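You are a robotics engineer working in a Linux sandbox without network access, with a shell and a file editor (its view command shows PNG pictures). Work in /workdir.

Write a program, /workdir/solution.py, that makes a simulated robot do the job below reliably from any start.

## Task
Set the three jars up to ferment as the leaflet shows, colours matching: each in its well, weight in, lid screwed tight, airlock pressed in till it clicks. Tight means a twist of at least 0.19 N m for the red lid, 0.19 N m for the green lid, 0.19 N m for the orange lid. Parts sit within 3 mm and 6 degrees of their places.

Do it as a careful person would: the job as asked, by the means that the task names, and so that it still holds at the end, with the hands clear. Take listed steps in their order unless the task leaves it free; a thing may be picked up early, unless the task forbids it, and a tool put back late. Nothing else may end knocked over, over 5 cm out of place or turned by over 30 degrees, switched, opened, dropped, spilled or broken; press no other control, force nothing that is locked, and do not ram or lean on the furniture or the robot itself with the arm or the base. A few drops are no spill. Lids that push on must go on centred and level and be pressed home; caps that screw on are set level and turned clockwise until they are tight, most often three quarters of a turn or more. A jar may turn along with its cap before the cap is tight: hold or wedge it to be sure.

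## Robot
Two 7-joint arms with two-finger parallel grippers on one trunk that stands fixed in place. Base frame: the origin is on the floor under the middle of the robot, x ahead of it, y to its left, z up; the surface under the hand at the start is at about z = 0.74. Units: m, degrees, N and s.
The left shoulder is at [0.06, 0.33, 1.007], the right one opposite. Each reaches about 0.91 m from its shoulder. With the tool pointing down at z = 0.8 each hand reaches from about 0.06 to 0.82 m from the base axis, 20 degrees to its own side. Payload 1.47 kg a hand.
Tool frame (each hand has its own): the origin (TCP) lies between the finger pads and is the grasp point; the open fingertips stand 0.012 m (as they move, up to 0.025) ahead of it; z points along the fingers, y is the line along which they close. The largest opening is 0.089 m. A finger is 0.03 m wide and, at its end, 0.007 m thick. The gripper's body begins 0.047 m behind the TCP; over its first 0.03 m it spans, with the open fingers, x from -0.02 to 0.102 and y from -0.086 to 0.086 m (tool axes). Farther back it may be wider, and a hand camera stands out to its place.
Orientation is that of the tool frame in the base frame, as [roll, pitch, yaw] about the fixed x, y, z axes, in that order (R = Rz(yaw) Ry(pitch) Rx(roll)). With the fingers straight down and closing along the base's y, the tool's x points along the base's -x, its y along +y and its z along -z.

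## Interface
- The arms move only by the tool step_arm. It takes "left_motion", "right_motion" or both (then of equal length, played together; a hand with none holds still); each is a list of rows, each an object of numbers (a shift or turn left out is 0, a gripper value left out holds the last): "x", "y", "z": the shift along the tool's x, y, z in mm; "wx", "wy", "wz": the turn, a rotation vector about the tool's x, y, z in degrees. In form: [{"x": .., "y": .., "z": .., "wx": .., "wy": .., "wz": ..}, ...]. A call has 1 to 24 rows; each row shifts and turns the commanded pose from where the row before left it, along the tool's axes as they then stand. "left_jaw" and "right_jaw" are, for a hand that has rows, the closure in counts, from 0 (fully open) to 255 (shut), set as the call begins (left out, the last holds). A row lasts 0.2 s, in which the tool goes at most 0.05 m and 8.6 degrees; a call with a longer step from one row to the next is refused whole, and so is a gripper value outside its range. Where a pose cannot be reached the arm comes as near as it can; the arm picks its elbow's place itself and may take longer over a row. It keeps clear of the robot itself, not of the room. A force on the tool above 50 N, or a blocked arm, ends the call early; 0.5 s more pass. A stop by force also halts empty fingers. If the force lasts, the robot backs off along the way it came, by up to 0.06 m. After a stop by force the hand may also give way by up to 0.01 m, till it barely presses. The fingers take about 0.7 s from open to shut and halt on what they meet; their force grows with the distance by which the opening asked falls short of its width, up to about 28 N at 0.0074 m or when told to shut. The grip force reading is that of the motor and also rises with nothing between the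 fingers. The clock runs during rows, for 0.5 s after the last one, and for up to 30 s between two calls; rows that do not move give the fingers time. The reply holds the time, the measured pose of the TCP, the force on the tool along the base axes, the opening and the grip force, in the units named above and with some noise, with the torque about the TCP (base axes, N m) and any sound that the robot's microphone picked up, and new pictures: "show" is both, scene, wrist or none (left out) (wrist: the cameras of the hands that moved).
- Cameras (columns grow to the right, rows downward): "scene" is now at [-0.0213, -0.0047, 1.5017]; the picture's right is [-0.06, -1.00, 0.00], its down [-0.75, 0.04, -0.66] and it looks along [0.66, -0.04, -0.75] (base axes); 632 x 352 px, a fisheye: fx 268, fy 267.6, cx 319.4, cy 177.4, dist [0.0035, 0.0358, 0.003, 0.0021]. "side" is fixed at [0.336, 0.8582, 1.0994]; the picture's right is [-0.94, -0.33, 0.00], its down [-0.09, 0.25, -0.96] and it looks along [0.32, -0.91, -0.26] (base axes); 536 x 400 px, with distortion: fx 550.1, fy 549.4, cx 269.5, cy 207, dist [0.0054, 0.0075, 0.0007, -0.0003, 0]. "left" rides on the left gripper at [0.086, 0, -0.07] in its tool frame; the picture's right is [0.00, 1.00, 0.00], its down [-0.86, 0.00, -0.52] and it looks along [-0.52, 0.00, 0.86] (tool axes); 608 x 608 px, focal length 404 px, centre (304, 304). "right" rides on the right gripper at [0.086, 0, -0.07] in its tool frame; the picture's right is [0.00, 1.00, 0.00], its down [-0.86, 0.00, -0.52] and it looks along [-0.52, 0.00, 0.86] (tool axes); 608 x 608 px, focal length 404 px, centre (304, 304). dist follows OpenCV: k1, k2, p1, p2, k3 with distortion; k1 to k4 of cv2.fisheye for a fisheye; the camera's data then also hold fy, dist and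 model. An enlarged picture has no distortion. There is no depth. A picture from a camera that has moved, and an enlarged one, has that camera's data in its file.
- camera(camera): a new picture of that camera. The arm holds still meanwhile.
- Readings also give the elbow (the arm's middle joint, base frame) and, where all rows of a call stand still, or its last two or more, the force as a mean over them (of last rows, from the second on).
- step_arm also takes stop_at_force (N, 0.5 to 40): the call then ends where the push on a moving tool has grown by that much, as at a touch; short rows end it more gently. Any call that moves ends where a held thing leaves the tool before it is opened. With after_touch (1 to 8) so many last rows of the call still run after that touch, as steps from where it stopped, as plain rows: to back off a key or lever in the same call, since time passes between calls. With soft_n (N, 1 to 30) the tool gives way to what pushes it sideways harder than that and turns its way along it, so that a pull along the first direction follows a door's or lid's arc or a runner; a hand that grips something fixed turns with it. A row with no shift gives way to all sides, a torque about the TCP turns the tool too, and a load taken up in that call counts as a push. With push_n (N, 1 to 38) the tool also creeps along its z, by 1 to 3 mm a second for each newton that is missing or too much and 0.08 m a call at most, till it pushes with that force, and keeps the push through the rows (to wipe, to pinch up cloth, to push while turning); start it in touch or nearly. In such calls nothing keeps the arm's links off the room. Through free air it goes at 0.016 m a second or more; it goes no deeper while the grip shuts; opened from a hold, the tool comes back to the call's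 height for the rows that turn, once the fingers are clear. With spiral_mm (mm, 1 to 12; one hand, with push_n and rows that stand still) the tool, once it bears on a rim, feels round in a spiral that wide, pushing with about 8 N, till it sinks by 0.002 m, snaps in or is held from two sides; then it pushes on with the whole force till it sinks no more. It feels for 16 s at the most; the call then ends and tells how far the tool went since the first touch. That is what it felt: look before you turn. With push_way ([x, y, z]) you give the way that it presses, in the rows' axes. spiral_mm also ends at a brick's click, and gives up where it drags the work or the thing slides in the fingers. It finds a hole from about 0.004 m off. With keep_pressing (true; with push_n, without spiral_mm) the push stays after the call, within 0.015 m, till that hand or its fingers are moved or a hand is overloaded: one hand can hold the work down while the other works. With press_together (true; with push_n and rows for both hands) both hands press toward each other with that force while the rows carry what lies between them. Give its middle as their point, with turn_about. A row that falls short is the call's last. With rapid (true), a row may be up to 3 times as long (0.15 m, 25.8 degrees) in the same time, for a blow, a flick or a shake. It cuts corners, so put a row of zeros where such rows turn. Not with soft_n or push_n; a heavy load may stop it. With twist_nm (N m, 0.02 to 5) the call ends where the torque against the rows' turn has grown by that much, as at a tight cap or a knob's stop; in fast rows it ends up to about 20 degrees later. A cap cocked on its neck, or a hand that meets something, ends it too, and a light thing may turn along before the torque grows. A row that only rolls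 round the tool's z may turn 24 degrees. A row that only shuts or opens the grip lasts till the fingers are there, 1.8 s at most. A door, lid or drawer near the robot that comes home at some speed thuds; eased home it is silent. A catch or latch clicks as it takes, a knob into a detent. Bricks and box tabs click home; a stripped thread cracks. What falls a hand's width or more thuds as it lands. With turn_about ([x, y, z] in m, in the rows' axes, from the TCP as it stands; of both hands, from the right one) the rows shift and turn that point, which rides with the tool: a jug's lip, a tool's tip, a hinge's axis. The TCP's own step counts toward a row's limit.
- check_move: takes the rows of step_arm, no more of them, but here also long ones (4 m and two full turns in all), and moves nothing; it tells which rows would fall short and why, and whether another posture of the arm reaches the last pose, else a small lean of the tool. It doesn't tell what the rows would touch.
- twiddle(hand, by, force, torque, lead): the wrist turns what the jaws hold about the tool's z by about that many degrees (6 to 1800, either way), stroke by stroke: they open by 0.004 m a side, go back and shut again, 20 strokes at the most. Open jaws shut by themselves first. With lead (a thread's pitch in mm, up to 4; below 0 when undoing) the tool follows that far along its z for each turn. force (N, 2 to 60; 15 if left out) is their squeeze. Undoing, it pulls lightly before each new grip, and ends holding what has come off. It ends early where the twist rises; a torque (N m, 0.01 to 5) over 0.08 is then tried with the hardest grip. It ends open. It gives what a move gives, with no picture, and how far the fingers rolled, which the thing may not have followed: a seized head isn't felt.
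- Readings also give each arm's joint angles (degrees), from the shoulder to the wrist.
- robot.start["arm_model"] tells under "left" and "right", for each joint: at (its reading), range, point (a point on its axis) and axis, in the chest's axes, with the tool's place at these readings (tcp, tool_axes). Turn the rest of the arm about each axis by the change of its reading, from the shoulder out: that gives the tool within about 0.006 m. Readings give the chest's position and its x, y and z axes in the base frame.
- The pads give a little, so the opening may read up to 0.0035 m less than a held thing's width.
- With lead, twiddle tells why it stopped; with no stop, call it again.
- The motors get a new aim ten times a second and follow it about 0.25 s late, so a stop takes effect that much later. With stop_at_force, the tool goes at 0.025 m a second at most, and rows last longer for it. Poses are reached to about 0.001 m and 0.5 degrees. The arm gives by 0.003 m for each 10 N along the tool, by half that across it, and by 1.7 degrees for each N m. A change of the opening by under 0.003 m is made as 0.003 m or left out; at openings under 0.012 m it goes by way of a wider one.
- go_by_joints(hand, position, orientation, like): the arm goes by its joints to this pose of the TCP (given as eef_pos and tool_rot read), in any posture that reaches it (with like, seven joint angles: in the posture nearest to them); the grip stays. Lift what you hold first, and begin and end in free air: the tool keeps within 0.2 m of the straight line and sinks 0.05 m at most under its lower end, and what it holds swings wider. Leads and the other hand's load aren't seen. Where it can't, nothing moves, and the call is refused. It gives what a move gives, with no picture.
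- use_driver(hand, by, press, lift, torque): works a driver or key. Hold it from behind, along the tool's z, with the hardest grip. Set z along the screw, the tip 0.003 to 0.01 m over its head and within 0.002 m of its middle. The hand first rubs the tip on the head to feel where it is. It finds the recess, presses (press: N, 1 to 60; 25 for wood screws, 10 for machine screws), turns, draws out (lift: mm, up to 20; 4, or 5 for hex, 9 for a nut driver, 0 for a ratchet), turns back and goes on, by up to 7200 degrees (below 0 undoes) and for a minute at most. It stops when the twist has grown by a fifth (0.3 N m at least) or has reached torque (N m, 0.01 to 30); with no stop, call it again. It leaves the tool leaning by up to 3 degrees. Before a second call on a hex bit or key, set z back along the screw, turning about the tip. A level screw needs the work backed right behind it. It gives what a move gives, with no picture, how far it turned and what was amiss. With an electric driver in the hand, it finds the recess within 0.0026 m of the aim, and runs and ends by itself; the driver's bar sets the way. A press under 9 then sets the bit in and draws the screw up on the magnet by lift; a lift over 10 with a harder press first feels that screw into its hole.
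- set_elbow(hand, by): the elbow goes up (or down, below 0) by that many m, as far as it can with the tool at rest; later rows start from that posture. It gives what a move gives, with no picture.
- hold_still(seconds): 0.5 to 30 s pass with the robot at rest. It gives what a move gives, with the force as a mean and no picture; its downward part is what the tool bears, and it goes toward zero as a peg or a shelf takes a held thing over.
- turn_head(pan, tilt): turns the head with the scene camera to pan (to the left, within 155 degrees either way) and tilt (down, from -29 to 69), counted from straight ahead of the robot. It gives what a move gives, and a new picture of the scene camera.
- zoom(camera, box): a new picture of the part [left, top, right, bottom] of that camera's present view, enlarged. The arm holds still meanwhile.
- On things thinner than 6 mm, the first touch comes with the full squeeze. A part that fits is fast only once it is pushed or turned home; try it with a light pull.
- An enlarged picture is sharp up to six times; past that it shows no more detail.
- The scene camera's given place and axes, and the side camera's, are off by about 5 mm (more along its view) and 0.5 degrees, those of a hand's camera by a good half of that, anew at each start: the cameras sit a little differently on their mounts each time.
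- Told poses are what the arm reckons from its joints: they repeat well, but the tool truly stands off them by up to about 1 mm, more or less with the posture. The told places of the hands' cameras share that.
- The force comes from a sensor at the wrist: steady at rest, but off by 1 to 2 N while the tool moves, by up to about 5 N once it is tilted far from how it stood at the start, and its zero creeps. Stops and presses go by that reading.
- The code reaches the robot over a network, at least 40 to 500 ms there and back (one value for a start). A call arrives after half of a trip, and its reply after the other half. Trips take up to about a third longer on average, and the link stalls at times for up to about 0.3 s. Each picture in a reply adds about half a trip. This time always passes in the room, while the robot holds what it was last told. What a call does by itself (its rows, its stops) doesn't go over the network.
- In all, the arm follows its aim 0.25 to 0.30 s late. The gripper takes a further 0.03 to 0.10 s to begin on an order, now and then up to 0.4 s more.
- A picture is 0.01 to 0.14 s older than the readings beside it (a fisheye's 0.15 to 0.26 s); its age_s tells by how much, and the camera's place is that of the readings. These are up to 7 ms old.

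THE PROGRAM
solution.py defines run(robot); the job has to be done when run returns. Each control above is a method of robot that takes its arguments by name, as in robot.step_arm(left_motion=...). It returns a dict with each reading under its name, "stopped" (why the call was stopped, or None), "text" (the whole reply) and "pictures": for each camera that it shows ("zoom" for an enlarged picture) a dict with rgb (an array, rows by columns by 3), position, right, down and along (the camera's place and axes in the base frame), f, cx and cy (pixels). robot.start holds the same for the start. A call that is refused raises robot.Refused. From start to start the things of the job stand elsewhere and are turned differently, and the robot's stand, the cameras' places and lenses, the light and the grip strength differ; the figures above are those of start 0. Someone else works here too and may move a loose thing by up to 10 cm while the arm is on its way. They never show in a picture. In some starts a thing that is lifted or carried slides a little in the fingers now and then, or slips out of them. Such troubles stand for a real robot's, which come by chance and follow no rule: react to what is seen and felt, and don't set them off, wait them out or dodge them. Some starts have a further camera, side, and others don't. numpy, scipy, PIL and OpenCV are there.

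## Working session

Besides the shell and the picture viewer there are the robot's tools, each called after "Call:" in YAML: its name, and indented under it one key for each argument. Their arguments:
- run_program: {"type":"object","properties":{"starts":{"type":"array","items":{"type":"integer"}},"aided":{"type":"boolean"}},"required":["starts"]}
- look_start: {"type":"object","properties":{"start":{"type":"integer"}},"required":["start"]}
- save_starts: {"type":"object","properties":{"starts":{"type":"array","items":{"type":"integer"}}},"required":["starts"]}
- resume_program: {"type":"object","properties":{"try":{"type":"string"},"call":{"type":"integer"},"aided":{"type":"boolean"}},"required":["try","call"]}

Start 0 reads:
t: 0.0
left_eef_pos: [0.4408, 0.1408, 1.0583]
left_tool_rot: [180.0, 0.0, 180.0]
left_contact_force: [0.0, 0.0, 0.0]
left_wrist_torque: [0.0, 0.0, 0.0]
left_finger_gap: 0.0889
left_grip_force: 0.1
left_joint angles: [48.0, -11.2, -19.5, 113.2, -3.8, 77.5, -150.3]
left_elbow: [0.0669, 0.3478, 1.304]
right_eef_pos: [0.4985, -0.33, 0.9984]
right_tool_rot: [-180.0, 0.0, 180.0]
right_contact_force: [0.0, 0.0, 0.0]
right_wrist_torque: [0.0, 0.0, 0.0]
right_finger_gap: 0.0889
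right_grip_force: 0.1
right_joint angles: [79.9, -25.3, -69.5, 118.3, -24.8, 72.8, -159.9]
right_elbow: [0.09, -0.446, 1.2799]
chest position: [0.0, -0.0002, 1.0071]
chest axes: [[1.0, 0.0004, 0.0], [-0.0004, 1.0, 0.0], [0.0, 0.0, 1.0]]
head pan, tilt: [-3.3, 48.4]
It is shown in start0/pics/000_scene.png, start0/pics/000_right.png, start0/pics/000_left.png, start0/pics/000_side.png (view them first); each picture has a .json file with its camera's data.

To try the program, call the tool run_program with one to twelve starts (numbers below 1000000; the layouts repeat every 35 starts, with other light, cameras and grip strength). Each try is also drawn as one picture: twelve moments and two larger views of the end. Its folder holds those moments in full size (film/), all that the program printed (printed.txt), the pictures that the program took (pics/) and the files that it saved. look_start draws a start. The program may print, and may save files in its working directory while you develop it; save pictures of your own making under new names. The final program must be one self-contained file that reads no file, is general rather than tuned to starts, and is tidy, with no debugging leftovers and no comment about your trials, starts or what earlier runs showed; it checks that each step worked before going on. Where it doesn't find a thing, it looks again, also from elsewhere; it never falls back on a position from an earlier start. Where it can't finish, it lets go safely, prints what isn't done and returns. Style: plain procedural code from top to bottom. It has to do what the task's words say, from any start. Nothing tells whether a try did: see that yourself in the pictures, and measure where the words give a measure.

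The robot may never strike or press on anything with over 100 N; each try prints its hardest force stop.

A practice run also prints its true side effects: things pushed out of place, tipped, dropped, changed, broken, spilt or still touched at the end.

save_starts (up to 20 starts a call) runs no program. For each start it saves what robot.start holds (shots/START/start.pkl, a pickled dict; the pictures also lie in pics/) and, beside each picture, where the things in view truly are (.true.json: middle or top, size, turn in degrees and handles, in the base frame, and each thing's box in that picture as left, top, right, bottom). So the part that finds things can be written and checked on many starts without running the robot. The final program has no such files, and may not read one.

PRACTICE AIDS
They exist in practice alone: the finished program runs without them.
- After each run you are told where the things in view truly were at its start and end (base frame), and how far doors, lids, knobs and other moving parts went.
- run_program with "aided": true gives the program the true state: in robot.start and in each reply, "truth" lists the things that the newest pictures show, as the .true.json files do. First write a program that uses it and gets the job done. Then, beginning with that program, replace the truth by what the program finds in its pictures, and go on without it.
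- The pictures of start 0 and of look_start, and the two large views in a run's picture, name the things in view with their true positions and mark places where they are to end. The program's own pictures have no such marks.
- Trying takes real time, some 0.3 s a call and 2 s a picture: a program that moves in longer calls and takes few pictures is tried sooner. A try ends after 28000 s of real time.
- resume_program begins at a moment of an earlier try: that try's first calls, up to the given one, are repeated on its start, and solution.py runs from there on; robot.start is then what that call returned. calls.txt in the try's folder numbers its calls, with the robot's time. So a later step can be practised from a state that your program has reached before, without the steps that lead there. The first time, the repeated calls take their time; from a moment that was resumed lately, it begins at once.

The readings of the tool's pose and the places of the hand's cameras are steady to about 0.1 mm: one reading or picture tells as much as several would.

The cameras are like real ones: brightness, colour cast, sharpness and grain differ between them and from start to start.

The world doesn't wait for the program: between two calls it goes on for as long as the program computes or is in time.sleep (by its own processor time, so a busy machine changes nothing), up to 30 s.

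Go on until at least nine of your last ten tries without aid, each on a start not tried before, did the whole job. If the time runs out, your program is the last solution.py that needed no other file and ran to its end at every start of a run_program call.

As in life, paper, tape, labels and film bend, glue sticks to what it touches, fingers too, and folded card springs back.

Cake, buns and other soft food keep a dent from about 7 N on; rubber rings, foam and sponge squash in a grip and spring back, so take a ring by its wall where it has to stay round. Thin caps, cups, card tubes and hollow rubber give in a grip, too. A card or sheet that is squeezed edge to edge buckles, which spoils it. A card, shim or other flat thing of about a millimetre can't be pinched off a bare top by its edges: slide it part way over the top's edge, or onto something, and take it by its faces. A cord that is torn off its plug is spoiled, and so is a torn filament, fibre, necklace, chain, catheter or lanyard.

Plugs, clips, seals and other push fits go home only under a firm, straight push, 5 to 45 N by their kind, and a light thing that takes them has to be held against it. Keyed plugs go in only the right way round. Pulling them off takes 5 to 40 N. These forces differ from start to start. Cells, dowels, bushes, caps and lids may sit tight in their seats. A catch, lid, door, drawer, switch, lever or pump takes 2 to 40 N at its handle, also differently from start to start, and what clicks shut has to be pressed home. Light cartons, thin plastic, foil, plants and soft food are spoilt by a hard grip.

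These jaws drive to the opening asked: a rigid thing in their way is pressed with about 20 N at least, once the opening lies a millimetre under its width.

```bash
cd /workdir; ls -laR . | head -60; for f in start0/pics/*.json; do echo $f; cat $f; echo; done; nproc; free -g; python3 -V
```

```text
.:
total 16
drwxr-xr-x  4 agent agent 4096 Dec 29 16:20 .
drwxr-xr-x 22 root  root  4096 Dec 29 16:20 ..
drwxr-xr-x  2 agent agent 4096 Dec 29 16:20 pics
drwxr-xr-x  3 agent agent 4096 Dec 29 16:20 start0

./pics:
total 8
drwxr-xr-x 2 agent agent 4096 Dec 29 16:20 .
drwxr-xr-x 4 agent agent 4096 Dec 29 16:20 ..

./start0:
total 12
drwxr-xr-x 3 agent agent 4096 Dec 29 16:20 .
drwxr-xr-x 4 agent agent 4096 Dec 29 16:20 ..
drwxr-xr-x 2 agent agent 4096 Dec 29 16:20 pics

./start0/pics:
total 1524
drwxr-xr-x 2 agent agent   4096 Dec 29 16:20 .
drwxr-xr-x 3 agent agent   4096 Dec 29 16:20 ..
-rw-r--r-- 1 agent agent    197 Jan  1  1970 000_left.json
-rw-r--r-- 1 agent agent 522798 Jan  1  1970 000_left.png
-rw-r--r-- 1 agent agent    188 Jan  1  1970 000_right.json
-rw-r--r-- 1 agent agent 367222 Jan  1  1970 000_right.png
-rw-r--r-- 1 agent agent    274 Jan  1  1970 000_scene.json
-rw-r--r-- 1 agent agent 356974 Jan  1  1970 000_scene.png
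-rw-r--r-- 1 agent agent    275 Jan  1  1970 000_side.json
-rw-r--r-- 1 agent agent 280530 Jan  1  1970 000_side.png
start0/pics/000_left.json
{"position": [0.3542, 0.1403, 1.1289], "right": [0.0011, 1.0, -0.0002], "down": [0.8561, -0.0009, 0.5168], "along": [0.5168, -0.0007, -0.8561], "f": 403.8, "cx": 304.0, "cy": 304.0, "age_s": 0.111}
start0/pics/000_right.json
{"position": [0.4123, -0.3299, 1.0693], "right": [0.0002, 1.0, 0.0002], "down": [0.856, -0.0003, 0.517], "along": [0.517, 0.0, -0.856], "f": 403.8, "cx": 304.0, "cy": 304.0, "age_s": 0.11}
start0/pics/000_scene.json
{"position": [-0.0213, -0.0047, 1.5017], "right": [-0.0572, -0.9984, 0.0], "down": [-0.7461, 0.0428, -0.6644], "along": [0.6633, -0.038, -0.7474], "f": 268.0, "cx": 319.4, "cy": 177.4, "fy": 267.6, "dist": [0.0035, 0.0358, 0.003, 0.0021], "model": "fisheye", "age_s": 0.206}
start0/pics/000_side.json
{"position": [0.336, 0.8582, 1.0994], "right": [-0.9438, -0.3304, 0.0], "down": [-0.0866, 0.2474, -0.965], "along": [0.3189, -0.9108, -0.2621], "f": 550.1, "cx": 269.5, "cy": 207.0, "fy": 549.4, "dist": [0.0054, 0.0075, 0.0007, -0.0003, 0], "model": "radial", "age_s": 0.101}
2
               total        used        free      shared  buff/cache   available
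Mem:               3           0           3           0           0           3
Swap:              0           0           0
Python 3.13.15
```

View /workdir/start0/pics/000_scene.png

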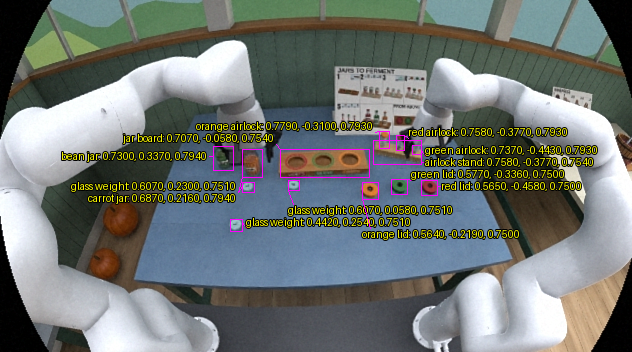

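View /workdir/start0/pics/000_right.png

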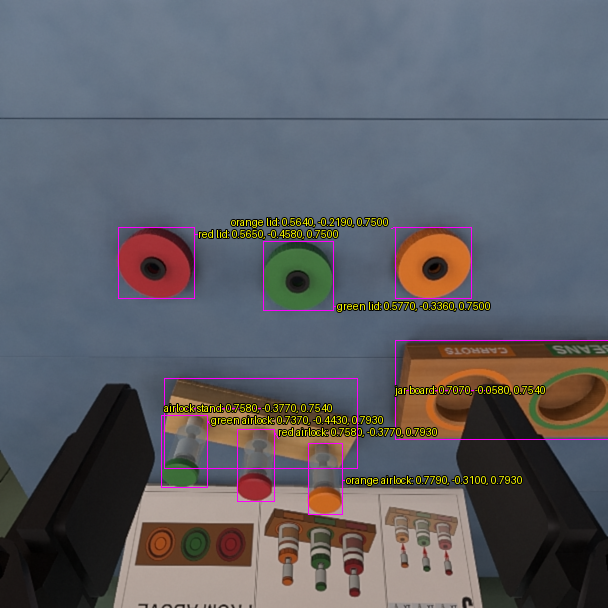

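View /workdir/start0/pics/000_left.png

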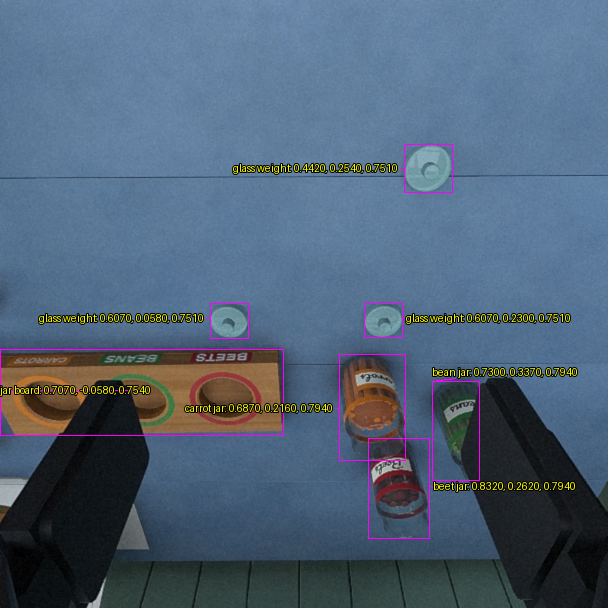

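View /workdir/start0/pics/000_side.png

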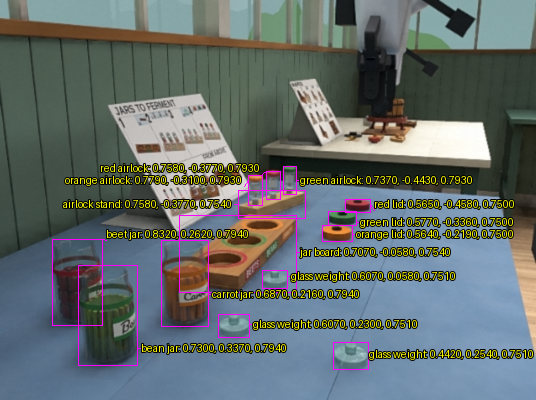

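Call:
save_starts:
  starts: [0,1,2,3,4,5,6,7,8,9,10,11,12,13,14,15,16,17,18,19]

```text
shots/0: start.pkl, pics/000_scene.true.json, pics/000_right.true.json, pics/000_left.true.json, pics/000_side.true.json
shots/1: start.pkl, pics/000_scene.true.json, pics/000_right.true.json, pics/000_left.true.json, pics/000_side.true.json
shots/2: start.pkl, pics/000_scene.true.json, pics/000_right.true.json, pics/000_left.true.json, pics/000_side.true.json
shots/3: start.pkl, pics/000_scene.true.json, pics/000_right.true.json, pics/000_left.true.json, pics/000_side.true.json
shots/4: start.pkl, pics/000_scene.true.json, pics/000_right.true.json, pics/000_left.true.json, pics/000_side.true.json
shots/5: start.pkl, pics/000_scene.true.json, pics/000_right.true.json, pics/000_left.true.json, pics/000_side.true.json
shots/6: start.pkl, pics/000_scene.true.json, pics/000_right.true.json, pics/000_left.true.json, pics/000_side.true.json
shots/7: start.pkl, pics/000_scene.true.json, pics/000_right.true.json, pics/000_left.true.json, pics/000_side.true.json
shots/8: start.pkl, pics/000_scene.true.json, pics/000_right.true.json, pics/000_left.true.json, pics/000_side.true.json
shots/9: start.pkl, pics/000_scene.true.json, pics/000_right.true.json, pics/000_left.true.json, pics/000_side.true.json
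shots/10: start.pkl, pics/000_scene.true.json, pics/000_right.true.json, pics/000_left.true.json, pics/000_side.true.json
shots/11: start.pkl, pics/000_scene.true.json, pics/000_right.true.json, pics/000_left.true.json, pics/000_side.true.json
shots/12: start.pkl, pics/000_scene.true.json, pics/000_right.true.json, pics/000_left.true.json, pics/000_side.true.json
shots/13: start.pkl, pics/000_scene.true.json, pics/000_right.true.json, pics/000_left.true.json, pics/000_side.true.json
shots/14: start.pkl, pics/000_scene.true.json, pics/000_right.true.json, pics/000_left.true.json, pics/000_side.true.json
shots/15: start.pkl, pics/000_scene.true.json, pics/000_right.true.json, pics/000_left.true.json, pics/000_side.true.json
shots/16: start.pkl, pics/000_scene.true.json, pics/000_right.true.json, pics/000_left.true.json, pics/000_side.true.json
shots/17: start.pkl, pics/000_scene.true.json, pics/000_right.true.json, pics/000_left.true.json, pics/000_side.true.json
shots/18: start.pkl, pics/000_scene.true.json, pics/000_right.true.json, pics/000_left.true.json, pics/000_side.true.json
shots/19: start.pkl, pics/000_scene.true.json, pics/000_right.true.json, pics/000_left.true.json, pics/000_side.true.json
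```

```bash
cd /workdir; ls -R shots/0; cat shots/0/pics/000_scene.true.json; echo; cat shots/0/pics/000_left.true.json; echo; python3 -c "
import pickle
d=pickle.load(open('shots/0/start.pkl','rb'))
for k,v in d.items():
    if k=='pictures':
        for c,p in v.items(): print(c,{a:(b if a!='rgb' else b.shape) for a,b in p.items()})
    else: print(k,repr(v))
"
```

```text
shots/0:
pics
start.pkl

shots/0/pics:
000_left.json
000_left.png
000_left.true.json
000_right.json
000_right.png
000_right.true.json
000_scene.json
000_scene.png
000_scene.true.json
000_side.json
000_side.png
000_side.true.json
{"time_s": 0.0, "things": [{"name": "jar board", "centre": [0.707, -0.058, 0.754], "size": [0.34, 0.11, 0.028], "yaw": -89.0, "tilt": 0, "foot_top_z": [0.74, 0.768], "box": [280, 149, 369, 177]}, {"name": "beet jar", "centre": [0.832, 0.262, 0.794], "size": [0.063, 0.063, 0.108], "yaw": -63.0, "tilt": 0, "foot_top_z": [0.74, 0.848]}, {"name": "glass weight", "centre": [0.442, 0.254, 0.751], "size": [0.042, 0.042, 0.022], "yaw": -113.0, "tilt": 0, "foot_top_z": [0.74, 0.762], "box": [230, 219, 242, 231]}, {"name": "bean jar", "centre": [0.73, 0.337, 0.794], "size": [0.063, 0.063, 0.108], "yaw": -79.0, "tilt": 0, "foot_top_z": [0.74, 0.848], "box": [213, 146, 233, 170]}, {"name": "glass weight", "centre": [0.607, 0.23, 0.751], "size": [0.042, 0.042, 0.022], "yaw": -97.0, "tilt": 0, "foot_top_z": [0.74, 0.762], "box": [242, 182, 254, 192]}, {"name": "carrot jar", "centre": [0.687, 0.216, 0.794], "size": [0.063, 0.063, 0.108], "yaw": -112.0, "tilt": 0, "foot_top_z": [0.74, 0.848], "box": [242, 149, 262, 177]}, {"name": "glass weight", "centre": [0.607, 0.058, 0.751], "size": [0.042, 0.042, 0.022], "yaw": -79.0, "tilt": 0, "foot_top_z": [0.74, 0.762], "box": [288, 180, 299, 190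]}, {"name": "red lid", "centre": [0.565, -0.458, 0.75], "size": [0.06, 0.06, 0.02], "yaw": -86.0, "tilt": 0, "foot_top_z": [0.74, 0.76], "box": [421, 180, 437, 195]}, {"name": "red airlock", "centre": [0.758, -0.377, 0.793], "size": [0.033, 0.033, 0.083], "yaw": -107.0, "tilt": 0, "foot_top_z": [0.752, 0.835], "box": [396, 135, 404, 150]}, {"name": "green lid", "centre": [0.577, -0.336, 0.75], "size": [0.06, 0.06, 0.02], "yaw": -72.0, "tilt": 0, "foot_top_z": [0.74, 0.76], "box": [391, 179, 407, 194]}, {"name": "green airlock", "centre": [0.737, -0.443, 0.793], "size": [0.033, 0.033, 0.083], "yaw": -107.0, "tilt": 0, "foot_top_z": [0.752, 0.835], "box": [412, 145, 421, 154]}, {"name": "orange lid", "centre": [0.564, -0.219, 0.75], "size": [0.06, 0.06, 0.02], "yaw": -87.0, "tilt": 0, "foot_top_z": [0.74, 0.76], "box": [362, 182, 378, 199]}, {"name": "orange airlock", "centre": [0.779, -0.31, 0.793], "size": [0.033, 0.033, 0.083], "yaw": -107.0, "tilt": 0, "foot_top_z": [0.752, 0.835], "box": [379, 131, 389, 148]}, {"name": "airlock stand", "centre": [0.758, -0.377, 0.754], "size": [0.2, 0.055, 0.028], "yaw": -107.0, "tilt": 0, "foot_top_z": [0.74, 0.768], "box": [373, 140, 421, 164]}]}
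{"time_s": 0.0, "things": [{"name": "jar board", "centre": [0.707, -0.058, 0.754], "size": [0.34, 0.11, 0.028], "yaw": -89.0, "tilt": 0, "foot_top_z": [0.74, 0.768], "box": [0, 349, 283, 435]}, {"name": "beet jar", "centre": [0.832, 0.262, 0.794], "size": [0.063, 0.063, 0.108], "yaw": -63.0, "tilt": 0, "foot_top_z": [0.74, 0.848], "box": [368, 438, 429, 538]}, {"name": "glass weight", "centre": [0.442, 0.254, 0.751], "size": [0.042, 0.042, 0.022], "yaw": -113.0, "tilt": 0, "foot_top_z": [0.74, 0.762], "box": [404, 144, 452, 192]}, {"name": "bean jar", "centre": [0.73, 0.337, 0.794], "size": [0.063, 0.063, 0.108], "yaw": -79.0, "tilt": 0, "foot_top_z": [0.74, 0.848], "box": [432, 381, 479, 480]}, {"name": "glass weight", "centre": [0.607, 0.23, 0.751], "size": [0.042, 0.042, 0.022], "yaw": -97.0, "tilt": 0, "foot_top_z": [0.74, 0.762], "box": [364, 303, 402, 337]}, {"name": "carrot jar", "centre": [0.687, 0.216, 0.794], "size": [0.063, 0.063, 0.108], "yaw": -112.0, "tilt": 0, "foot_top_z": [0.74, 0.848], "box": [339, 354, 405, 460]}, {"name": "glass weight", "centre": [0.607, 0.058, 0.751], "size": [0.042, 0.042, 0.022], "yaw": -79.0, "tilt": 0, "foot_top_z": [0.74, 0.762], "box": [210, 303, 248, 338]}, {"name": "red lid", "centre": [0.565, -0.458, 0.75], "size": [0.06, 0.06, 0.02], "yaw": -86.0, "tilt": 0, "foot_top_z": [0.74, 0.76]}, {"name": "red airlock", "centre": [0.758, -0.377, 0.793], "size": [0.033, 0.033, 0.083], "yaw": -107.0, "tilt": 0, "foot_top_z": [0.752, 0.835]}, {"name": "green lid", "centre": [0.577, -0.336, 0.75], "size": [0.06, 0.06, 0.02], "yaw": -72.0, "tilt": 0, "foot_top_z": [0.74, 0.76]}, {"name": "green airlock", "centre": [0.737, -0.443, 0.793], "size": [0.033, 0.033, 0.083], "yaw": -107.0, "tilt": 0, "foot_top_z": [0.752, 0.835]}, {"name": "orange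 lid", "centre": [0.564, -0.219, 0.75], "size": [0.06, 0.06, 0.02], "yaw": -87.0, "tilt": 0, "foot_top_z": [0.74, 0.76]}, {"name": "orange airlock", "centre": [0.779, -0.31, 0.793], "size": [0.033, 0.033, 0.083], "yaw": -107.0, "tilt": 0, "foot_top_z": [0.752, 0.835]}, {"name": "airlock stand", "centre": [0.758, -0.377, 0.754], "size": [0.2, 0.055, 0.028], "yaw": -107.0, "tilt": 0, "foot_top_z": [0.74, 0.768]}]}
stopped None
text 't: 0.0\nleft_eef_pos: [0.4408, 0.1408, 1.0583]\nleft_tool_rot: [180.0, 0.0, 180.0]\nleft_contact_force: [0.0, 0.0, 0.0]\nleft_wrist_torque: [0.0, 0.0, 0.0]\nleft_finger_gap: 0.0889\nleft_grip_force: 0.1\nleft_joint angles: [48.0, -11.2, -19.5, 113.2, -3.8, 77.5, -150.3]\nleft_elbow: [0.0669, 0.3478, 1.304]\nright_eef_pos: [0.4985, -0.33, 0.9984]\nright_tool_rot: [-180.0, 0.0, 180.0]\nright_contact_force: [0.0, 0.0, 0.0]\nright_wrist_torque: [0.0, 0.0, 0.0]\nright_finger_gap: 0.0889\nright_grip_force: 0.1\nright_joint angles: [79.9, -25.3, -69.5, 118.3, -24.8, 72.8, -159.9]\nright_elbow: [0.09, -0.446, 1.2799]\nchest position: [0.0, -0.0002, 1.0071]\nchest axes: [[1.0, 0.0004, 0.0], [-0.0004, 1.0, 0.0], [0.0, 0.0, 1.0]]\nhead pan, tilt: [-3.3, 48.4]'
t 0.0
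left_eef_pos [0.4408, 0.1408, 1.0583]
left_tool_rot [180.0, 0.0, 180.0]
left_contact_force [0.0, 0.0, 0.0]
left_wrist_torque [0.0, 0.0, 0.0]
left_finger_gap 0.0889
left_grip_force 0.1
left_joint angles [48.0, -11.2, -19.5, 113.2, -3.8, 77.5, -150.3]
left_elbow [0.0669, 0.3478, 1.304]
right_eef_pos [0.4985, -0.33, 0.9984]
right_tool_rot [-180.0, 0.0, 180.0]
right_contact_force [0.0, 0.0, 0.0]
right_wrist_torque [0.0, 0.0, 0.0]
right_finger_gap 0.0889
right_grip_force 0.1
right_joint angles [79.9, -25.3, -69.5, 118.3, -24.8, 72.8, -159.9]
right_elbow [0.09, -0.446, 1.2799]
chest position [0.0, -0.0002, 1.0071]
chest axes [[1.0, 0.0004, 0.0], [-0.0004, 1.0, 0.0], [0.0, 0.0, 1.0]]
head pan, tilt [-3.3, 48.4]
scene {'position': array([-0.0213, -0.0047,  1.5017]), 'right': array([-0.0572, -0.9984,  0.    ]), 'down': array([-0.7461,  0.0428, -0.6644]), 'along': array([ 0.6633, -0.038 , -0.7474]), 'f': 268.0, 'cx': 319.4, 'cy': 177.4, 'fy': 267.6, 'dist': array([0.0035, 0.0358, 0.003 , 0.0021]), 'model': 'fisheye', 'age_s': 0.206, 'rgb': (352, 632, 3)}
right {'position': array([ 0.4123, -0.3299,  1.0693]), 'right': array([2.e-04, 1.e+00, 2.e-04]), 'down': array([ 8.56e-01, -3.00e-04,  5.17e-01]), 'along': array([ 0.517,  0.   , -0.856]), 'f': 403.8, 'cx': 304.0, 'cy': 304.0, 'age_s': 0.11, 'rgb': (608, 608, 3)}
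left {'position': array([0.3542, 0.1403, 1.1289]), 'right': array([ 1.1e-03,  1.0e+00, -2.0e-04]), 'down': array([ 0.8561, -0.0009,  0.5168]), 'along': array([ 5.168e-01, -7.000e-04, -8.561e-01]), 'f': 403.8, 'cx': 304.0, 'cy': 304.0, 'age_s': 0.111, 'rgb': (608, 608, 3)}
side {'position': array([0.336 , 0.8582, 1.0994]), 'right': array([-0.9438, -0.3304,  0.    ]), 'down': array([-0.0866,  0.2474, -0.965 ]), 'along': array([ 0.3189, -0.9108, -0.2621]), 'f': 550.1, 'cx': 269.5, 'cy': 207.0, 'fy': 549.4, 'dist': array([ 0.0054,  0.0075,  0.0007, -0.0003,  0.    ]), 'model': 'radial', 'age_s': 0.101, 'rgb': (400, 536, 3)}
arm_model {'left': {'at': [48.0, -11.21, -19.49, 113.16, -3.78, 77.45, -150.33], 'range': [[-175.0, 175.0], [-116.0, 118.0], [-175.0, 175.0], [-3.0, 181.0], [-175.0, 175.0], [-95.0, 178.0], [-175.0, 175.0]], 'point': [[0.06, 0.33, 0.0], [0.06, 0.33, 0.0], [0.0219, 0.3723, 0.2874], [0.0674, 0.348, 0.297], [0.375, 0.1786, 0.2981], [0.375, 0.1786, 0.2981], [0.441, 0.1409, 0.2011]], 'axis': [[0.0, 0.0, -1.0], [0.7431, 0.6691, 0.0], [0.1301, -0.1445, -0.9809], [0.4816, 0.874, -0.0649], [-0.848, 0.4834, 0.2173], [0.4951, 0.8688, -0.0006], [0.0003, 0.0005, 1.0]], 'slides': [False, False, False, False, False, False, False], 'tcp': [0.4409, 0.1408, 0.0513], 'tool_axes': [[-1.0, 0.0002, 0.0003], [0.0002, 1.0, -0.0005], [-0.0003, -0.0005, -1.0]]}, 'right': {'at': [79.91, -25.34, -69.52, 118.3, -24.83, 72.75, -159.85], 'range': [[-175.0, 175.0], [-116.0, 118.0], [-175.0, 175.0], [-3.0, 181.0], [-175.0, 175.0], [-95.0, 178.0], [-175.0, 175.0]], 'point': [[0.06, -0.33, 0.0], [0.06, -0.33, 0.0], [0.038, -0.4535, 0.2648], [0.0894, -0.4457, 0.2727], [0.4272, -0.3563, 0.2382], [0.4272, -0.3563, 0.2382], [0.4985, -0.3301, 0.1412]], 'axis': [[0.0, 0.0, 1.0], [-0.9845, 0.1753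, 0.0], [-0.075, -0.4214, 0.9038], [-0.196, 0.8949, 0.401], [0.8964, 0.3293, -0.2967], [-0.3448, 0.9387, -0.0001], [-0.0001, -0.0002, -1.0]], 'slides': [False, False, False, False, False, False, False], 'tcp': [0.4985, -0.3302, -0.0086], 'tool_axes': [[-1.0, -0.0005, 0.0001], [-0.0005, 1.0, -0.0002], [-0.0001, -0.0002, -1.0]]}}
```

```bash
cd /workdir; mkdir -p dev; cat > dev/lay.py <<'E'
import pickle, json, glob, numpy as np, sys, os
import cv2
def truth(s):
    T={}
    for f in sorted(glob.glob(f'shots/{s}/pics/*.true.json')):
        for t in json.load(open(f))['things']:
            T[(t['name'],tuple(t['centre']))]=t
    return list(T.values())
if __name__=='__main__':
    ims=[]
    for s in sorted(int(x) for x in os.listdir('shots')):
        d=pickle.load(open(f'shots/{s}/start.pkl','rb'))
        print('---',s,list(d['pictures']),d['left_eef_pos'],d['left_tool_rot'],d['right_eef_pos'],d['right_tool_rot'],d['head pan, tilt'],d['chest position'], d['pictures']['scene']['rgb'].shape, d['pictures']['scene']['f'],d['pictures']['left']['rgb'].shape,d['pictures']['left']['f'])
        for t in sorted(truth(s),key=lambda t:t['name']): print('   ',t['name'],t['centre'],t['size'],t['yaw'],t['foot_top_z'])
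E
python3 dev/lay.py | head -120; python3 dev/lay.py | grep -e ---
```

```text
--- 0 ['scene', 'right', 'left', 'side'] [0.4408, 0.1408, 1.0583] [180.0, 0.0, 180.0] [0.4985, -0.33, 0.9984] [-180.0, 0.0, 180.0] [-3.3, 48.4] [0.0, -0.0002, 1.0071] (352, 632, 3) 268.0 (608, 608, 3) 403.8
    airlock stand [0.758, -0.377, 0.754] [0.2, 0.055, 0.028] -107.0 [0.74, 0.768]
    bean jar [0.73, 0.337, 0.794] [0.063, 0.063, 0.108] -79.0 [0.74, 0.848]
    beet jar [0.832, 0.262, 0.794] [0.063, 0.063, 0.108] -63.0 [0.74, 0.848]
    carrot jar [0.687, 0.216, 0.794] [0.063, 0.063, 0.108] -112.0 [0.74, 0.848]
    glass weight [0.442, 0.254, 0.751] [0.042, 0.042, 0.022] -113.0 [0.74, 0.762]
    glass weight [0.607, 0.23, 0.751] [0.042, 0.042, 0.022] -97.0 [0.74, 0.762]
    glass weight [0.607, 0.058, 0.751] [0.042, 0.042, 0.022] -79.0 [0.74, 0.762]
    green airlock [0.737, -0.443, 0.793] [0.033, 0.033, 0.083] -107.0 [0.752, 0.835]
    green lid [0.577, -0.336, 0.75] [0.06, 0.06, 0.02] -72.0 [0.74, 0.76]
    jar board [0.707, -0.058, 0.754] [0.34, 0.11, 0.028] -89.0 [0.74, 0.768]
    orange airlock [0.779, -0.31, 0.793] [0.033, 0.033, 0.083] -107.0 [0.752, 0.835]
    orange lid [0.564, -0.219, 0.75] [0.06, 0.06, 0.02] -87.0 [0.74, 0.76]
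    red airlock [0.758, -0.377, 0.793] [0.033, 0.033, 0.083] -107.0 [0.752, 0.835]
    red lid [0.565, -0.458, 0.75] [0.06, 0.06, 0.02] -86.0 [0.74, 0.76]
--- 1 ['scene', 'right', 'left', 'side'] [0.3807, 0.091, 1.0744] [180.0, 0.0, 180.0] [0.4128, -0.21, 1.0867] [-180.0, 0.0, 180.0] [-4.8, 50.8] [0.0001, -0.0, 1.0068] (352, 632, 3) 268.0 (608, 608, 3) 403.8
    bean jar [0.672, 0.309, 0.794] [0.063, 0.063, 0.108] -122.0 [0.74, 0.848]
    beet jar [0.825, 0.263, 0.794] [0.063, 0.063, 0.108] -49.0 [0.74, 0.848]
    carrot jar [0.677, 0.208, 0.794] [0.063, 0.063, 0.108] -105.0 [0.74, 0.848]
    glass weight [0.472, 0.3, 0.751] [0.042, 0.042, 0.022] -110.0 [0.74, 0.762]
    glass weight [0.569, 0.276, 0.751] [0.042, 0.042, 0.022] -78.0 [0.74, 0.762]
    glass weight [0.574, 0.191, 0.751] [0.042, 0.042, 0.022] -98.0 [0.74, 0.762]
    green airlock [0.717, -0.442, 0.793] [0.033, 0.033, 0.083] -83.0 [0.752, 0.835]
    green lid [0.595, -0.371, 0.75] [0.06, 0.06, 0.02] -72.0 [0.74, 0.76]
    jar board [0.685, -0.045, 0.754] [0.34, 0.11, 0.028] -86.0 [0.74, 0.768]
    orange airlock [0.701, -0.303, 0.793] [0.033, 0.033, 0.083] -83.0 [0.752, 0.835]
    orange lid [0.542, -0.195, 0.75] [0.06, 0.06, 0.02] -64.0 [0.74, 0.76]
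    red airlock [0.709, -0.372, 0.793] [0.033, 0.033, 0.083] -83.0 [0.752, 0.835]
    red lid [0.503, -0.345, 0.75] [0.06, 0.06, 0.02] -87.0 [0.74, 0.76]
--- 2 ['scene', 'right', 'left', 'side'] [0.4351, 0.158, 1.0123] [180.0, 0.0, -179.9] [0.5409, -0.2719, 0.9957] [-180.0, 0.0, 180.0] [15.5, 65.6] [0.0, -0.0001, 1.0068] (352, 632, 3) 268.0 (608, 608, 3) 403.8
    airlock stand [0.711, -0.396, 0.754] [0.2, 0.055, 0.028] -96.0 [0.74, 0.768]
    bean jar [0.69, 0.39, 0.794] [0.063, 0.063, 0.108] -106.0 [0.74, 0.848]
    beet jar [0.794, 0.281, 0.794] [0.063, 0.063, 0.108] -77.0 [0.74, 0.848]
    carrot jar [0.703, 0.202, 0.794] [0.063, 0.063, 0.108] -77.0 [0.74, 0.848]
    glass weight [0.574, 0.291, 0.751] [0.042, 0.042, 0.022] -70.0 [0.74, 0.762]
    glass weight [0.472, 0.203, 0.751] [0.042, 0.042, 0.022] -116.0 [0.74, 0.762]
    glass weight [0.53, 0.017, 0.751] [0.042, 0.042, 0.022] -56.0 [0.74, 0.762]
    green airlock [0.704, -0.465, 0.793] [0.033, 0.033, 0.083] -96.0 [0.752, 0.835]
    green lid [0.468, -0.266, 0.75] [0.06, 0.06, 0.02] -87.0 [0.74, 0.76]
    jar board [0.72, -0.053, 0.754] [0.34, 0.11, 0.028] -88.0 [0.74, 0.768]
    leaflet [0.942, -0.207, 0.873] [0.42, 0.193, 0.265] -79.0 [0.74, 1.005]
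    orange airlock [0.719, -0.326, 0.793] [0.033, 0.033, 0.083] -96.0 [0.752, 0.835]
    orange lid [0.499, -0.163, 0.75] [0.06, 0.06, 0.02] -119.0 [0.74, 0.76]
    red airlock [0.711, -0.396, 0.793] [0.033, 0.033, 0.083] -96.0 [0.752, 0.835]
    red lid [0.559, -0.437, 0.75] [0.06, 0.06, 0.02] -110.0 [0.74, 0.76]
--- 3 ['scene', 'right', 'left', 'side'] [0.614, 0.2327, 0.9911] [-179.9, 0.0, -179.9] [0.4279, -0.176, 1.0241] [-180.0, 0.1, -179.9] [3.2, 42.4] [0.0001, -0.0, 1.0069] (352, 632, 3) 268.0 (608, 608, 3) 403.8
    airlock stand [0.734, -0.34, 0.754] [0.2, 0.055, 0.028] -96.0 [0.74, 0.768]
    bean jar [0.655, 0.425, 0.794] [0.063, 0.063, 0.108] -93.0 [0.74, 0.848]
    beet jar [0.839, 0.249, 0.794] [0.063, 0.063, 0.108] -100.0 [0.74, 0.848]
    carrot jar [0.835, 0.058, 0.794] [0.063, 0.063, 0.108] -104.0 [0.74, 0.848]
    glass weight [0.497, 0.166, 0.751] [0.042, 0.042, 0.022] -97.0 [0.74, 0.762]
    glass weight [0.599, 0.244, 0.751] [0.042, 0.042, 0.022] -102.0 [0.74, 0.762]
    glass weight [0.496, 0.029, 0.751] [0.042, 0.042, 0.022] -118.0 [0.74, 0.762]
    green airlock [0.726, -0.409, 0.793] [0.033, 0.033, 0.083] -96.0 [0.752, 0.835]
    green lid [0.617, -0.342, 0.75] [0.06, 0.06, 0.02] -114.0 [0.74, 0.76]
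    jar board [0.685, -0.05, 0.754] [0.34, 0.11, 0.028] -90.0 [0.74, 0.768]
    orange airlock [0.741, -0.27, 0.793] [0.033, 0.033, 0.083] -96.0 [0.752, 0.835]
    orange lid [0.505, -0.211, 0.75] [0.06, 0.06, 0.02] -100.0 [0.74, 0.76]
    red airlock [0.734, -0.34, 0.793] [0.033, 0.033, 0.083] -96.0 [0.752, 0.835]
    red lid [0.448, -0.416, 0.75] [0.06, 0.06, 0.02] -94.0 [0.74, 0.76]
--- 4 ['scene', 'right', 'left', 'side'] [0.4576, 0.6583, 0.9964] [-179.9, 0.0, -179.9] [0.4817, -0.23, 1.0062] [-180.0, -0.1, 179.9] [3.8, 47.6] [-0.0001, -0.0, 1.007] (352, 632, 3) 268.0 (608, 608, 3) 403.8
    airlock stand [0.704, -0.353, 0.754] [0.2, 0.055, 0.028] -97.0 [0.74, 0.768]
    bean jar [0.661, 0.298, 0.794] [0.063, 0.063, 0.108] -125.0 [0.74, 0.848]
    beet jar [0.807, 0.297, 0.794] [0.063, 0.063, 0.108] -118.0 [0.74, 0.848]
    carrot jar [0.708, 0.174, 0.794] [0.063, 0.063, 0.108] -99.0 [0.74, 0.848]
    glass weight [0.482, 0.294, 0.751] [0.042, 0.042, 0.022] -129.0 [0.74, 0.762]
    glass weight [0.572, 0.256, 0.751] [0.042, 0.042, 0.022] -92.0 [0.74, 0.762]
    glass weight [0.543, 0.183, 0.751] [0.042, 0.042, 0.022] -111.0 [0.74, 0.762]
    green airlock [0.695, -0.423, 0.793] [0.033, 0.033, 0.083] -97.0 [0.752, 0.835]
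    green lid [0.569, -0.332, 0.75] [0.06, 0.06, 0.02] -86.0 [0.74, 0.76]
    jar board [0.685, -0.05, 0.754] [0.34, 0.11, 0.028] -90.0 [0.74, 0.768]
    orange airlock [0.712, -0.284, 0.793] [0.033, 0.033, 0.083] -97.0 [0.752, 0.835]
    orange lid [0.565, -0.203, 0.75] [0.06, 0.06, 0.02] -109.0 [0.74, 0.76]
    red airlock [0.704, -0.353, 0.793] [0.033, 0.033, 0.083] -97.0 [0.752, 0.835]
    red lid [0.605, -0.448, 0.75] [0.06, 0.06, 0.02] -66.0 [0.74, 0.76]
--- 5 ['scene', 'right', 'left', 'side'] [0.426, 0.1813, 1.0746] [-180.0, 0.0, -179.8] [0.3326, -0.6235, 1.0219] [180.0, 0.0, -179.9] [-5.9, 49.1] [0.0001, 0.0001, 1.0071] (352, 632, 3) 268.0 (608, 608, 3) 403.8
    bean jar [0.714, 0.328, 0.794] [0.063, 0.063, 0.108] -86.0 [0.74, 0.848]
    beet jar [0.866, 0.218, 0.794] [0.063, 0.063, 0.108] -49.0 [0.74, 0.848]
    carrot jar [0.676, 0.186, 0.794] [0.063, 0.063, 0.108] -93.0 [0.74, 0.848]
    glass weight [0.617, 0.293, 0.751] [0.042, 0.042, 0.022] -126.0 [0.74, 0.762]
    glass weight [0.487, 0.106, 0.751] [0.042, 0.042, 0.022] -115.0 [0.74, 0.762]
    glass weight [0.562, 0.088, 0.751] [0.042, 0.042, 0.022] -120.0 [0.74, 0.762]
    green airlock [0.757, -0.406, 0.793] [0.033, 0.033, 0.083] -90.0 [0.752, 0.835]
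    green lid [0.539, -0.335, 0.75] [0.06, 0.06, 0.02] -77.0 [0.74, 0.76]
    jar board [0.685, -0.05, 0.754] [0.34, 0.11, 0.028] -90.0 [0.74, 0.768]
    orange airlock [0.756, -0.266, 0.793] [0.033, 0.033, 0.083] -90.0 [0.752, 0.835]
    orange lid [0.667, -0.298, 0.75] [0.06, 0.06, 0.02] -102.0 [0.74, 0.76]
    red airlock [0.756, -0.336, 0.793] [0.033, 0.033, 0.083] -90.0 [0.752, 0.835]
    red lid [0.593, -0.463, 0.75] [0.06, 0.06, 0.02] -108.0 [0.74, 0.76]
--- 6 ['scene', 'right', 'left', 'side'] [0.4414, 0.1389, 1.0223] [180.0, 0.0, -180.0] [0.3337, -0.6223, 1.0287] [179.9, 0.0, -180.0] [-5.2, 53.1] [0.0, 0.0002, 1.0072] (352, 632, 3) 268.0 (608, 608, 3) 403.8
    bean jar [0.721, 0.389, 0.794] [0.063, 0.063, 0.108] -86.0 [0.74, 0.848]
    beet jar [0.816, 0.284, 0.794] [0.063, 0.063, 0.108] -49.0 [0.74, 0.848]
    carrot jar [0.662, 0.231, 0.794] [0.063, 0.063, 0.108] -96.0 [0.74, 0.848]
    glass weight [0.589, 0.301, 0.751] [0.042, 0.042, 0.022] -93.0 [0.74, 0.762]
    glass weight [0.492, 0.143, 0.751] [0.042, 0.042, 0.022] -96.0 [0.74, 0.762]
    glass weight [0.552, 0.073, 0.751] [0.042, 0.042, 0.022] -125.0 [0.74, 0.762]
    green airlock [0.712, -0.415, 0.793] [0.033, 0.033, 0.083] -86.0 [0.752, 0.835]
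    green lid [0.601, -0.372, 0.75] [0.06, 0.06, 0.02] -77.0 [0.74, 0.76]
    jar board [0.723, -0.047, 0.754] [0.34, 0.11, 0.028] -84.0 [0.74, 0.768]
    orange airlock [0.701, -0.276, 0.793] [0.033, 0.033, 0.083] -86.0 [0.752, 0.835]
    orange lid [0.505, -0.135, 0.75] [0.06, 0.06, 0.02] -122.0 [0.74, 0.76]
    red airlock [0.707, -0.345, 0.793] [0.033, 0.033, 0.083] -86.0 [0.752, 0.835]
    red lid [0.445, -0.32, 0.75] [0.06, 0.06, 0.02] -122.0 [0.74, 0.76]
--- 7 ['scene', 'right', 'left', 'side'] [0.3829, 0.0818, 1.0911] [-180.0, 0.1, -180.0] [0.3867, -0.2544, 1.0931] [179.9, 0.1, 180.0] [-1.7, 48.1] [-0.0, 0.0, 1.0069] (352, 632, 3) 268.0 (608, 608, 3) 403.8
    bean jar [0.789, 0.372, 0.794] [0.063, 0.063, 0.108] -88.0 [0.74, 0.848]
    beet jar [0.854, 0.179, 0.794] [0.063, 0.063, 0.108] -82.0 [0.74, 0.848]
    carrot jar [0.66, 0.201, 0.794] [0.063, 0.063, 0.108] -82.0 [0.74, 0.848]
    glass weight [0.543, 0.327, 0.751] [0.042, 0.042, 0.022] -86.0 [0.74, 0.762]
    glass weight [0.49, 0.206, 0.751] [0.042, 0.042, 0.022] -54.0 [0.74, 0.762]
    glass weight [0.554, 0.015, 0.751] [0.042, 0.042, 0.022] -50.0 [0.74, 0.762]
    green airlock [0.721, -0.468, 0.793] [0.033, 0.033, 0.083] -95.0 [0.752, 0.835]
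    green lid [0.549, -0.354, 0.75] [0.06, 0.06, 0.02] -67.0 [0.74, 0.76]
    jar board [0.685, -0.05, 0.754] [0.34, 0.11, 0.028] -90.0 [0.74, 0.768]
    orange airlock [0.734, -0.329, 0.793] [0.033, 0.033, 0.083] -95.0 [0.752, 0.835]
    orange lid [0.51, -0.226, 0.75] [0.06, 0.06, 0.02] -111.0 [0.74, 0.76]
    red airlock [0.727, -0.398, 0.793] [0.033, 0.033, 0.083] -95.0 [0.752, 0.835]
    red lid [0.562, -0.454, 0.75] [0.06, 0.06, 0.02] -98.0 [0.74, 0.76]
--- 8 ['scene', 'right', 'left', 'side'] [0.4284, 0.1751, 1.0469] [-180.0, 0.0, -179.9] [0.5335, -0.2119, 0.9902] [179.9, 0.0, -179.8] [2.3, 45.0] [0.0, 0.0002, 1.0071] (352, 632, 3) 268.0 (608, 608, 3) 403.8
    airlock stand [0.694, -0.401, 0.754] [0.2, 0.055, 0.028] -100.0 [0.74, 0.768]
    bean jar [0.831, 0.31, 0.794] [0.063, 0.063, 0.108] -57.0 [0.74, 0.848]
--- 0 ['scene', 'right', 'left', 'side'] [0.4408, 0.1408, 1.0583] [180.0, 0.0, 180.0] [0.4985, -0.33, 0.9984] [-180.0, 0.0, 180.0] [-3.3, 48.4] [0.0, -0.0002, 1.0071] (352, 632, 3) 268.0 (608, 608, 3) 403.8
--- 1 ['scene', 'right', 'left', 'side'] [0.3807, 0.091, 1.0744] [180.0, 0.0, 180.0] [0.4128, -0.21, 1.0867] [-180.0, 0.0, 180.0] [-4.8, 50.8] [0.0001, -0.0, 1.0068] (352, 632, 3) 268.0 (608, 608, 3) 403.8
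--- 2 ['scene', 'right', 'left', 'side'] [0.4351, 0.158, 1.0123] [180.0, 0.0, -179.9] [0.5409, -0.2719, 0.9957] [-180.0, 0.0, 180.0] [15.5, 65.6] [0.0, -0.0001, 1.0068] (352, 632, 3) 268.0 (608, 608, 3) 403.8
--- 3 ['scene', 'right', 'left', 'side'] [0.614, 0.2327, 0.9911] [-179.9, 0.0, -179.9] [0.4279, -0.176, 1.0241] [-180.0, 0.1, -179.9] [3.2, 42.4] [0.0001, -0.0, 1.0069] (352, 632, 3) 268.0 (608, 608, 3) 403.8
--- 4 ['scene', 'right', 'left', 'side'] [0.4576, 0.6583, 0.9964] [-179.9, 0.0, -179.9] [0.4817, -0.23, 1.0062] [-180.0, -0.1, 179.9] [3.8, 47.6] [-0.0001, -0.0, 1.007] (352, 632, 3) 268.0 (608, 608, 3) 403.8
--- 5 ['scene', 'right', 'left', 'side'] [0.426, 0.1813, 1.0746] [-180.0, 0.0, -179.8] [0.3326, -0.6235, 1.0219] [180.0, 0.0, -179.9] [-5.9, 49.1] [0.0001, 0.0001, 1.0071] (352, 632, 3) 268.0 (608, 608, 3) 403.8
--- 6 ['scene', 'right', 'left', 'side'] [0.4414, 0.1389, 1.0223] [180.0, 0.0, -180.0] [0.3337, -0.6223, 1.0287] [179.9, 0.0, -180.0] [-5.2, 53.1] [0.0, 0.0002, 1.0072] (352, 632, 3) 268.0 (608, 608, 3) 403.8
--- 7 ['scene', 'right', 'left', 'side'] [0.3829, 0.0818, 1.0911] [-180.0, 0.1, -180.0] [0.3867, -0.2544, 1.0931] [179.9, 0.1, 180.0] [-1.7, 48.1] [-0.0, 0.0, 1.0069] (352, 632, 3) 268.0 (608, 608, 3) 403.8
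--- 8 ['scene', 'right', 'left', 'side'] [0.4284, 0.1751, 1.0469] [-180.0, 0.0, -179.9] [0.5335, -0.2119, 0.9902] [179.9, 0.0, -179.8] [2.3, 45.0] [0.0, 0.0002, 1.0071] (352, 632, 3) 268.0 (608, 608, 3) 403.8
--- 9 ['scene', 'right', 'left', 'side'] [0.3715, 0.124, 1.0708] [-180.0, 0.0, -180.0] [0.4142, -0.2066, 1.0265] [-180.0, 0.0, 180.0] [-1.1, 58.6] [0.0, 0.0, 1.0071] (352, 632, 3) 268.0 (608, 608, 3) 403.8
--- 10 ['scene', 'right', 'left', 'side'] [0.4767, 0.635, 0.9959] [-180.0, 0.0, 180.0] [0.5545, -0.3169, 1.0236] [180.0, 0.1, 179.9] [5.5, 38.7] [0.0, -0.0001, 1.0069] (352, 632, 3) 268.0 (608, 608, 3) 403.8
--- 11 ['scene', 'right', 'left', 'side'] [0.4515, 0.6664, 1.0182] [-180.0, 0.0, 180.0] [0.4126, -0.2095, 1.0896] [179.9, 0.1, -179.9] [9.1, 46.7] [-0.0, -0.0, 1.007] (352, 632, 3) 268.0 (608, 608, 3) 403.8
--- 12 ['scene', 'right', 'left', 'side'] [0.4228, 0.1884, 1.0612] [-180.0, 0.0, -179.9] [0.3962, -0.2393, 1.0663] [-180.0, 0.0, -180.0] [-18.9, 55.1] [0.0, -0.0001, 1.0067] (352, 632, 3) 268.0 (608, 608, 3) 403.8
--- 13 ['scene', 'right', 'left', 'side'] [0.4366, 0.1555, 1.0392] [-180.0, 0.1, -180.0] [0.4195, -0.1937, 1.0205] [-179.9, 0.0, -179.9] [-12.3, 57.8] [0.0001, 0.0002, 1.0071] (352, 632, 3) 268.0 (608, 608, 3) 403.8
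--- 14 ['scene', 'right', 'left', 'side'] [0.4412, 0.1386, 1.0109] [180.0, 0.0, 180.0] [0.4209, -0.1922, 1.0438] [-180.0, 0.1, -179.9] [-2.3, 54.3] [0.0001, -0.0001, 1.007] (352, 632, 3) 268.0 (608, 608, 3) 403.8
--- 15 ['scene', 'right', 'left', 'side'] [0.4462, 0.1234, 0.988] [-180.0, 0.0, -179.9] [0.4561, -0.2159, 0.9995] [-179.6, 0.0, -179.9] [0.7, 45.5] [-0.0001, 0.0002, 1.007] (352, 632, 3) 268.0 (608, 608, 3) 403.8
--- 16 ['scene', 'right', 'left', 'side'] [0.4544, 0.6627, 0.9974] [-180.0, 0.0, -180.0] [0.4164, -0.2018, 1.0504] [179.9, 0.1, -180.0] [10.3, 60.3] [-0.0, -0.0001, 1.007] (352, 632, 3) 268.0 (608, 608, 3) 403.8
--- 17 ['scene', 'right', 'left', 'side'] [0.4422, 0.1341, 1.0506] [180.0, -0.1, 179.9] [0.3367, -0.6201, 1.0218] [180.0, 0.0, 180.0] [3.8, 65.5] [-0.0001, -0.0001, 1.007] (352, 632, 3) 268.0 (608, 608, 3) 403.8
--- 18 ['scene', 'right', 'left', 'side'] [0.4327, 0.1662, 1.052] [179.9, 0.0, 180.0] [0.5514, -0.3571, 1.0098] [-180.0, 0.2, -179.9] [-17.4, 46.8] [0.0, 0.0, 1.0071] (352, 632, 3) 268.0 (608, 608, 3) 403.8
--- 19 ['scene', 'right', 'left', 'side'] [0.3793, 0.0968, 1.0594] [180.0, 0.0, -180.0] [0.5734, -0.3248, 1.0195] [180.0, 0.0, 180.0] [-14.5, 53.4] [0.0001, 0.0002, 1.007] (352, 632, 3) 268.0 (608, 608, 3) 403.8Traceback (most recent call last):
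  File "/workdir/dev/lay.py", line 13, in <module>
    print('---',s,list(d['pictures']),d['left_eef_pos'],d['left_tool_rot'],d['right_eef_pos'],d['right_tool_rot'],d['head pan, tilt'],d['chest position'], d['pictures']['scene']['rgb'].shape, d['pictures']['scene']['f'],d['pictures']['left']['rgb'].shape,d['pictures']['left']['f'])
    ~~~~~^^^^^^^^^^^^^^^^^^^^^^^^^^^^^^^^^^^^^^^^^^^^^^^^^^^^^^^^^^^^^^^^^^^^^^^^^^^^^^^^^^^^^^^^^^^^^^^^^^^^^^^^^^^^^^^^^^^^^^^^^^^^^^^^^^^^^^^^^^^^^^^^^^^^^^^^^^^^^^^^^^^^^^^^^^^^^^^^^^^^^^^^^^^^^^^^^^^^^^^^^^^^^^^^^^^^^^^^^^^^^^^^^^^^^^^^^^^^^^^^^^^^^^^^^^^^^^^^^^^^^^^^^^^^^^^^^
BrokenPipeError: [Errno 32] Broken pipe
```

```bash
cd /workdir; python3 -c "
import cv2,numpy as np
ims=[cv2.resize(cv2.imread(f'shots/{s}/pics/000_scene.png'),(632,352)) for s in range(12)]
cv2.imwrite('dev/m.png',np.vstack([np.hstack(ims[i*3:i*3+3]) for i in range(4)]))
"
```

```text
(no output)
```

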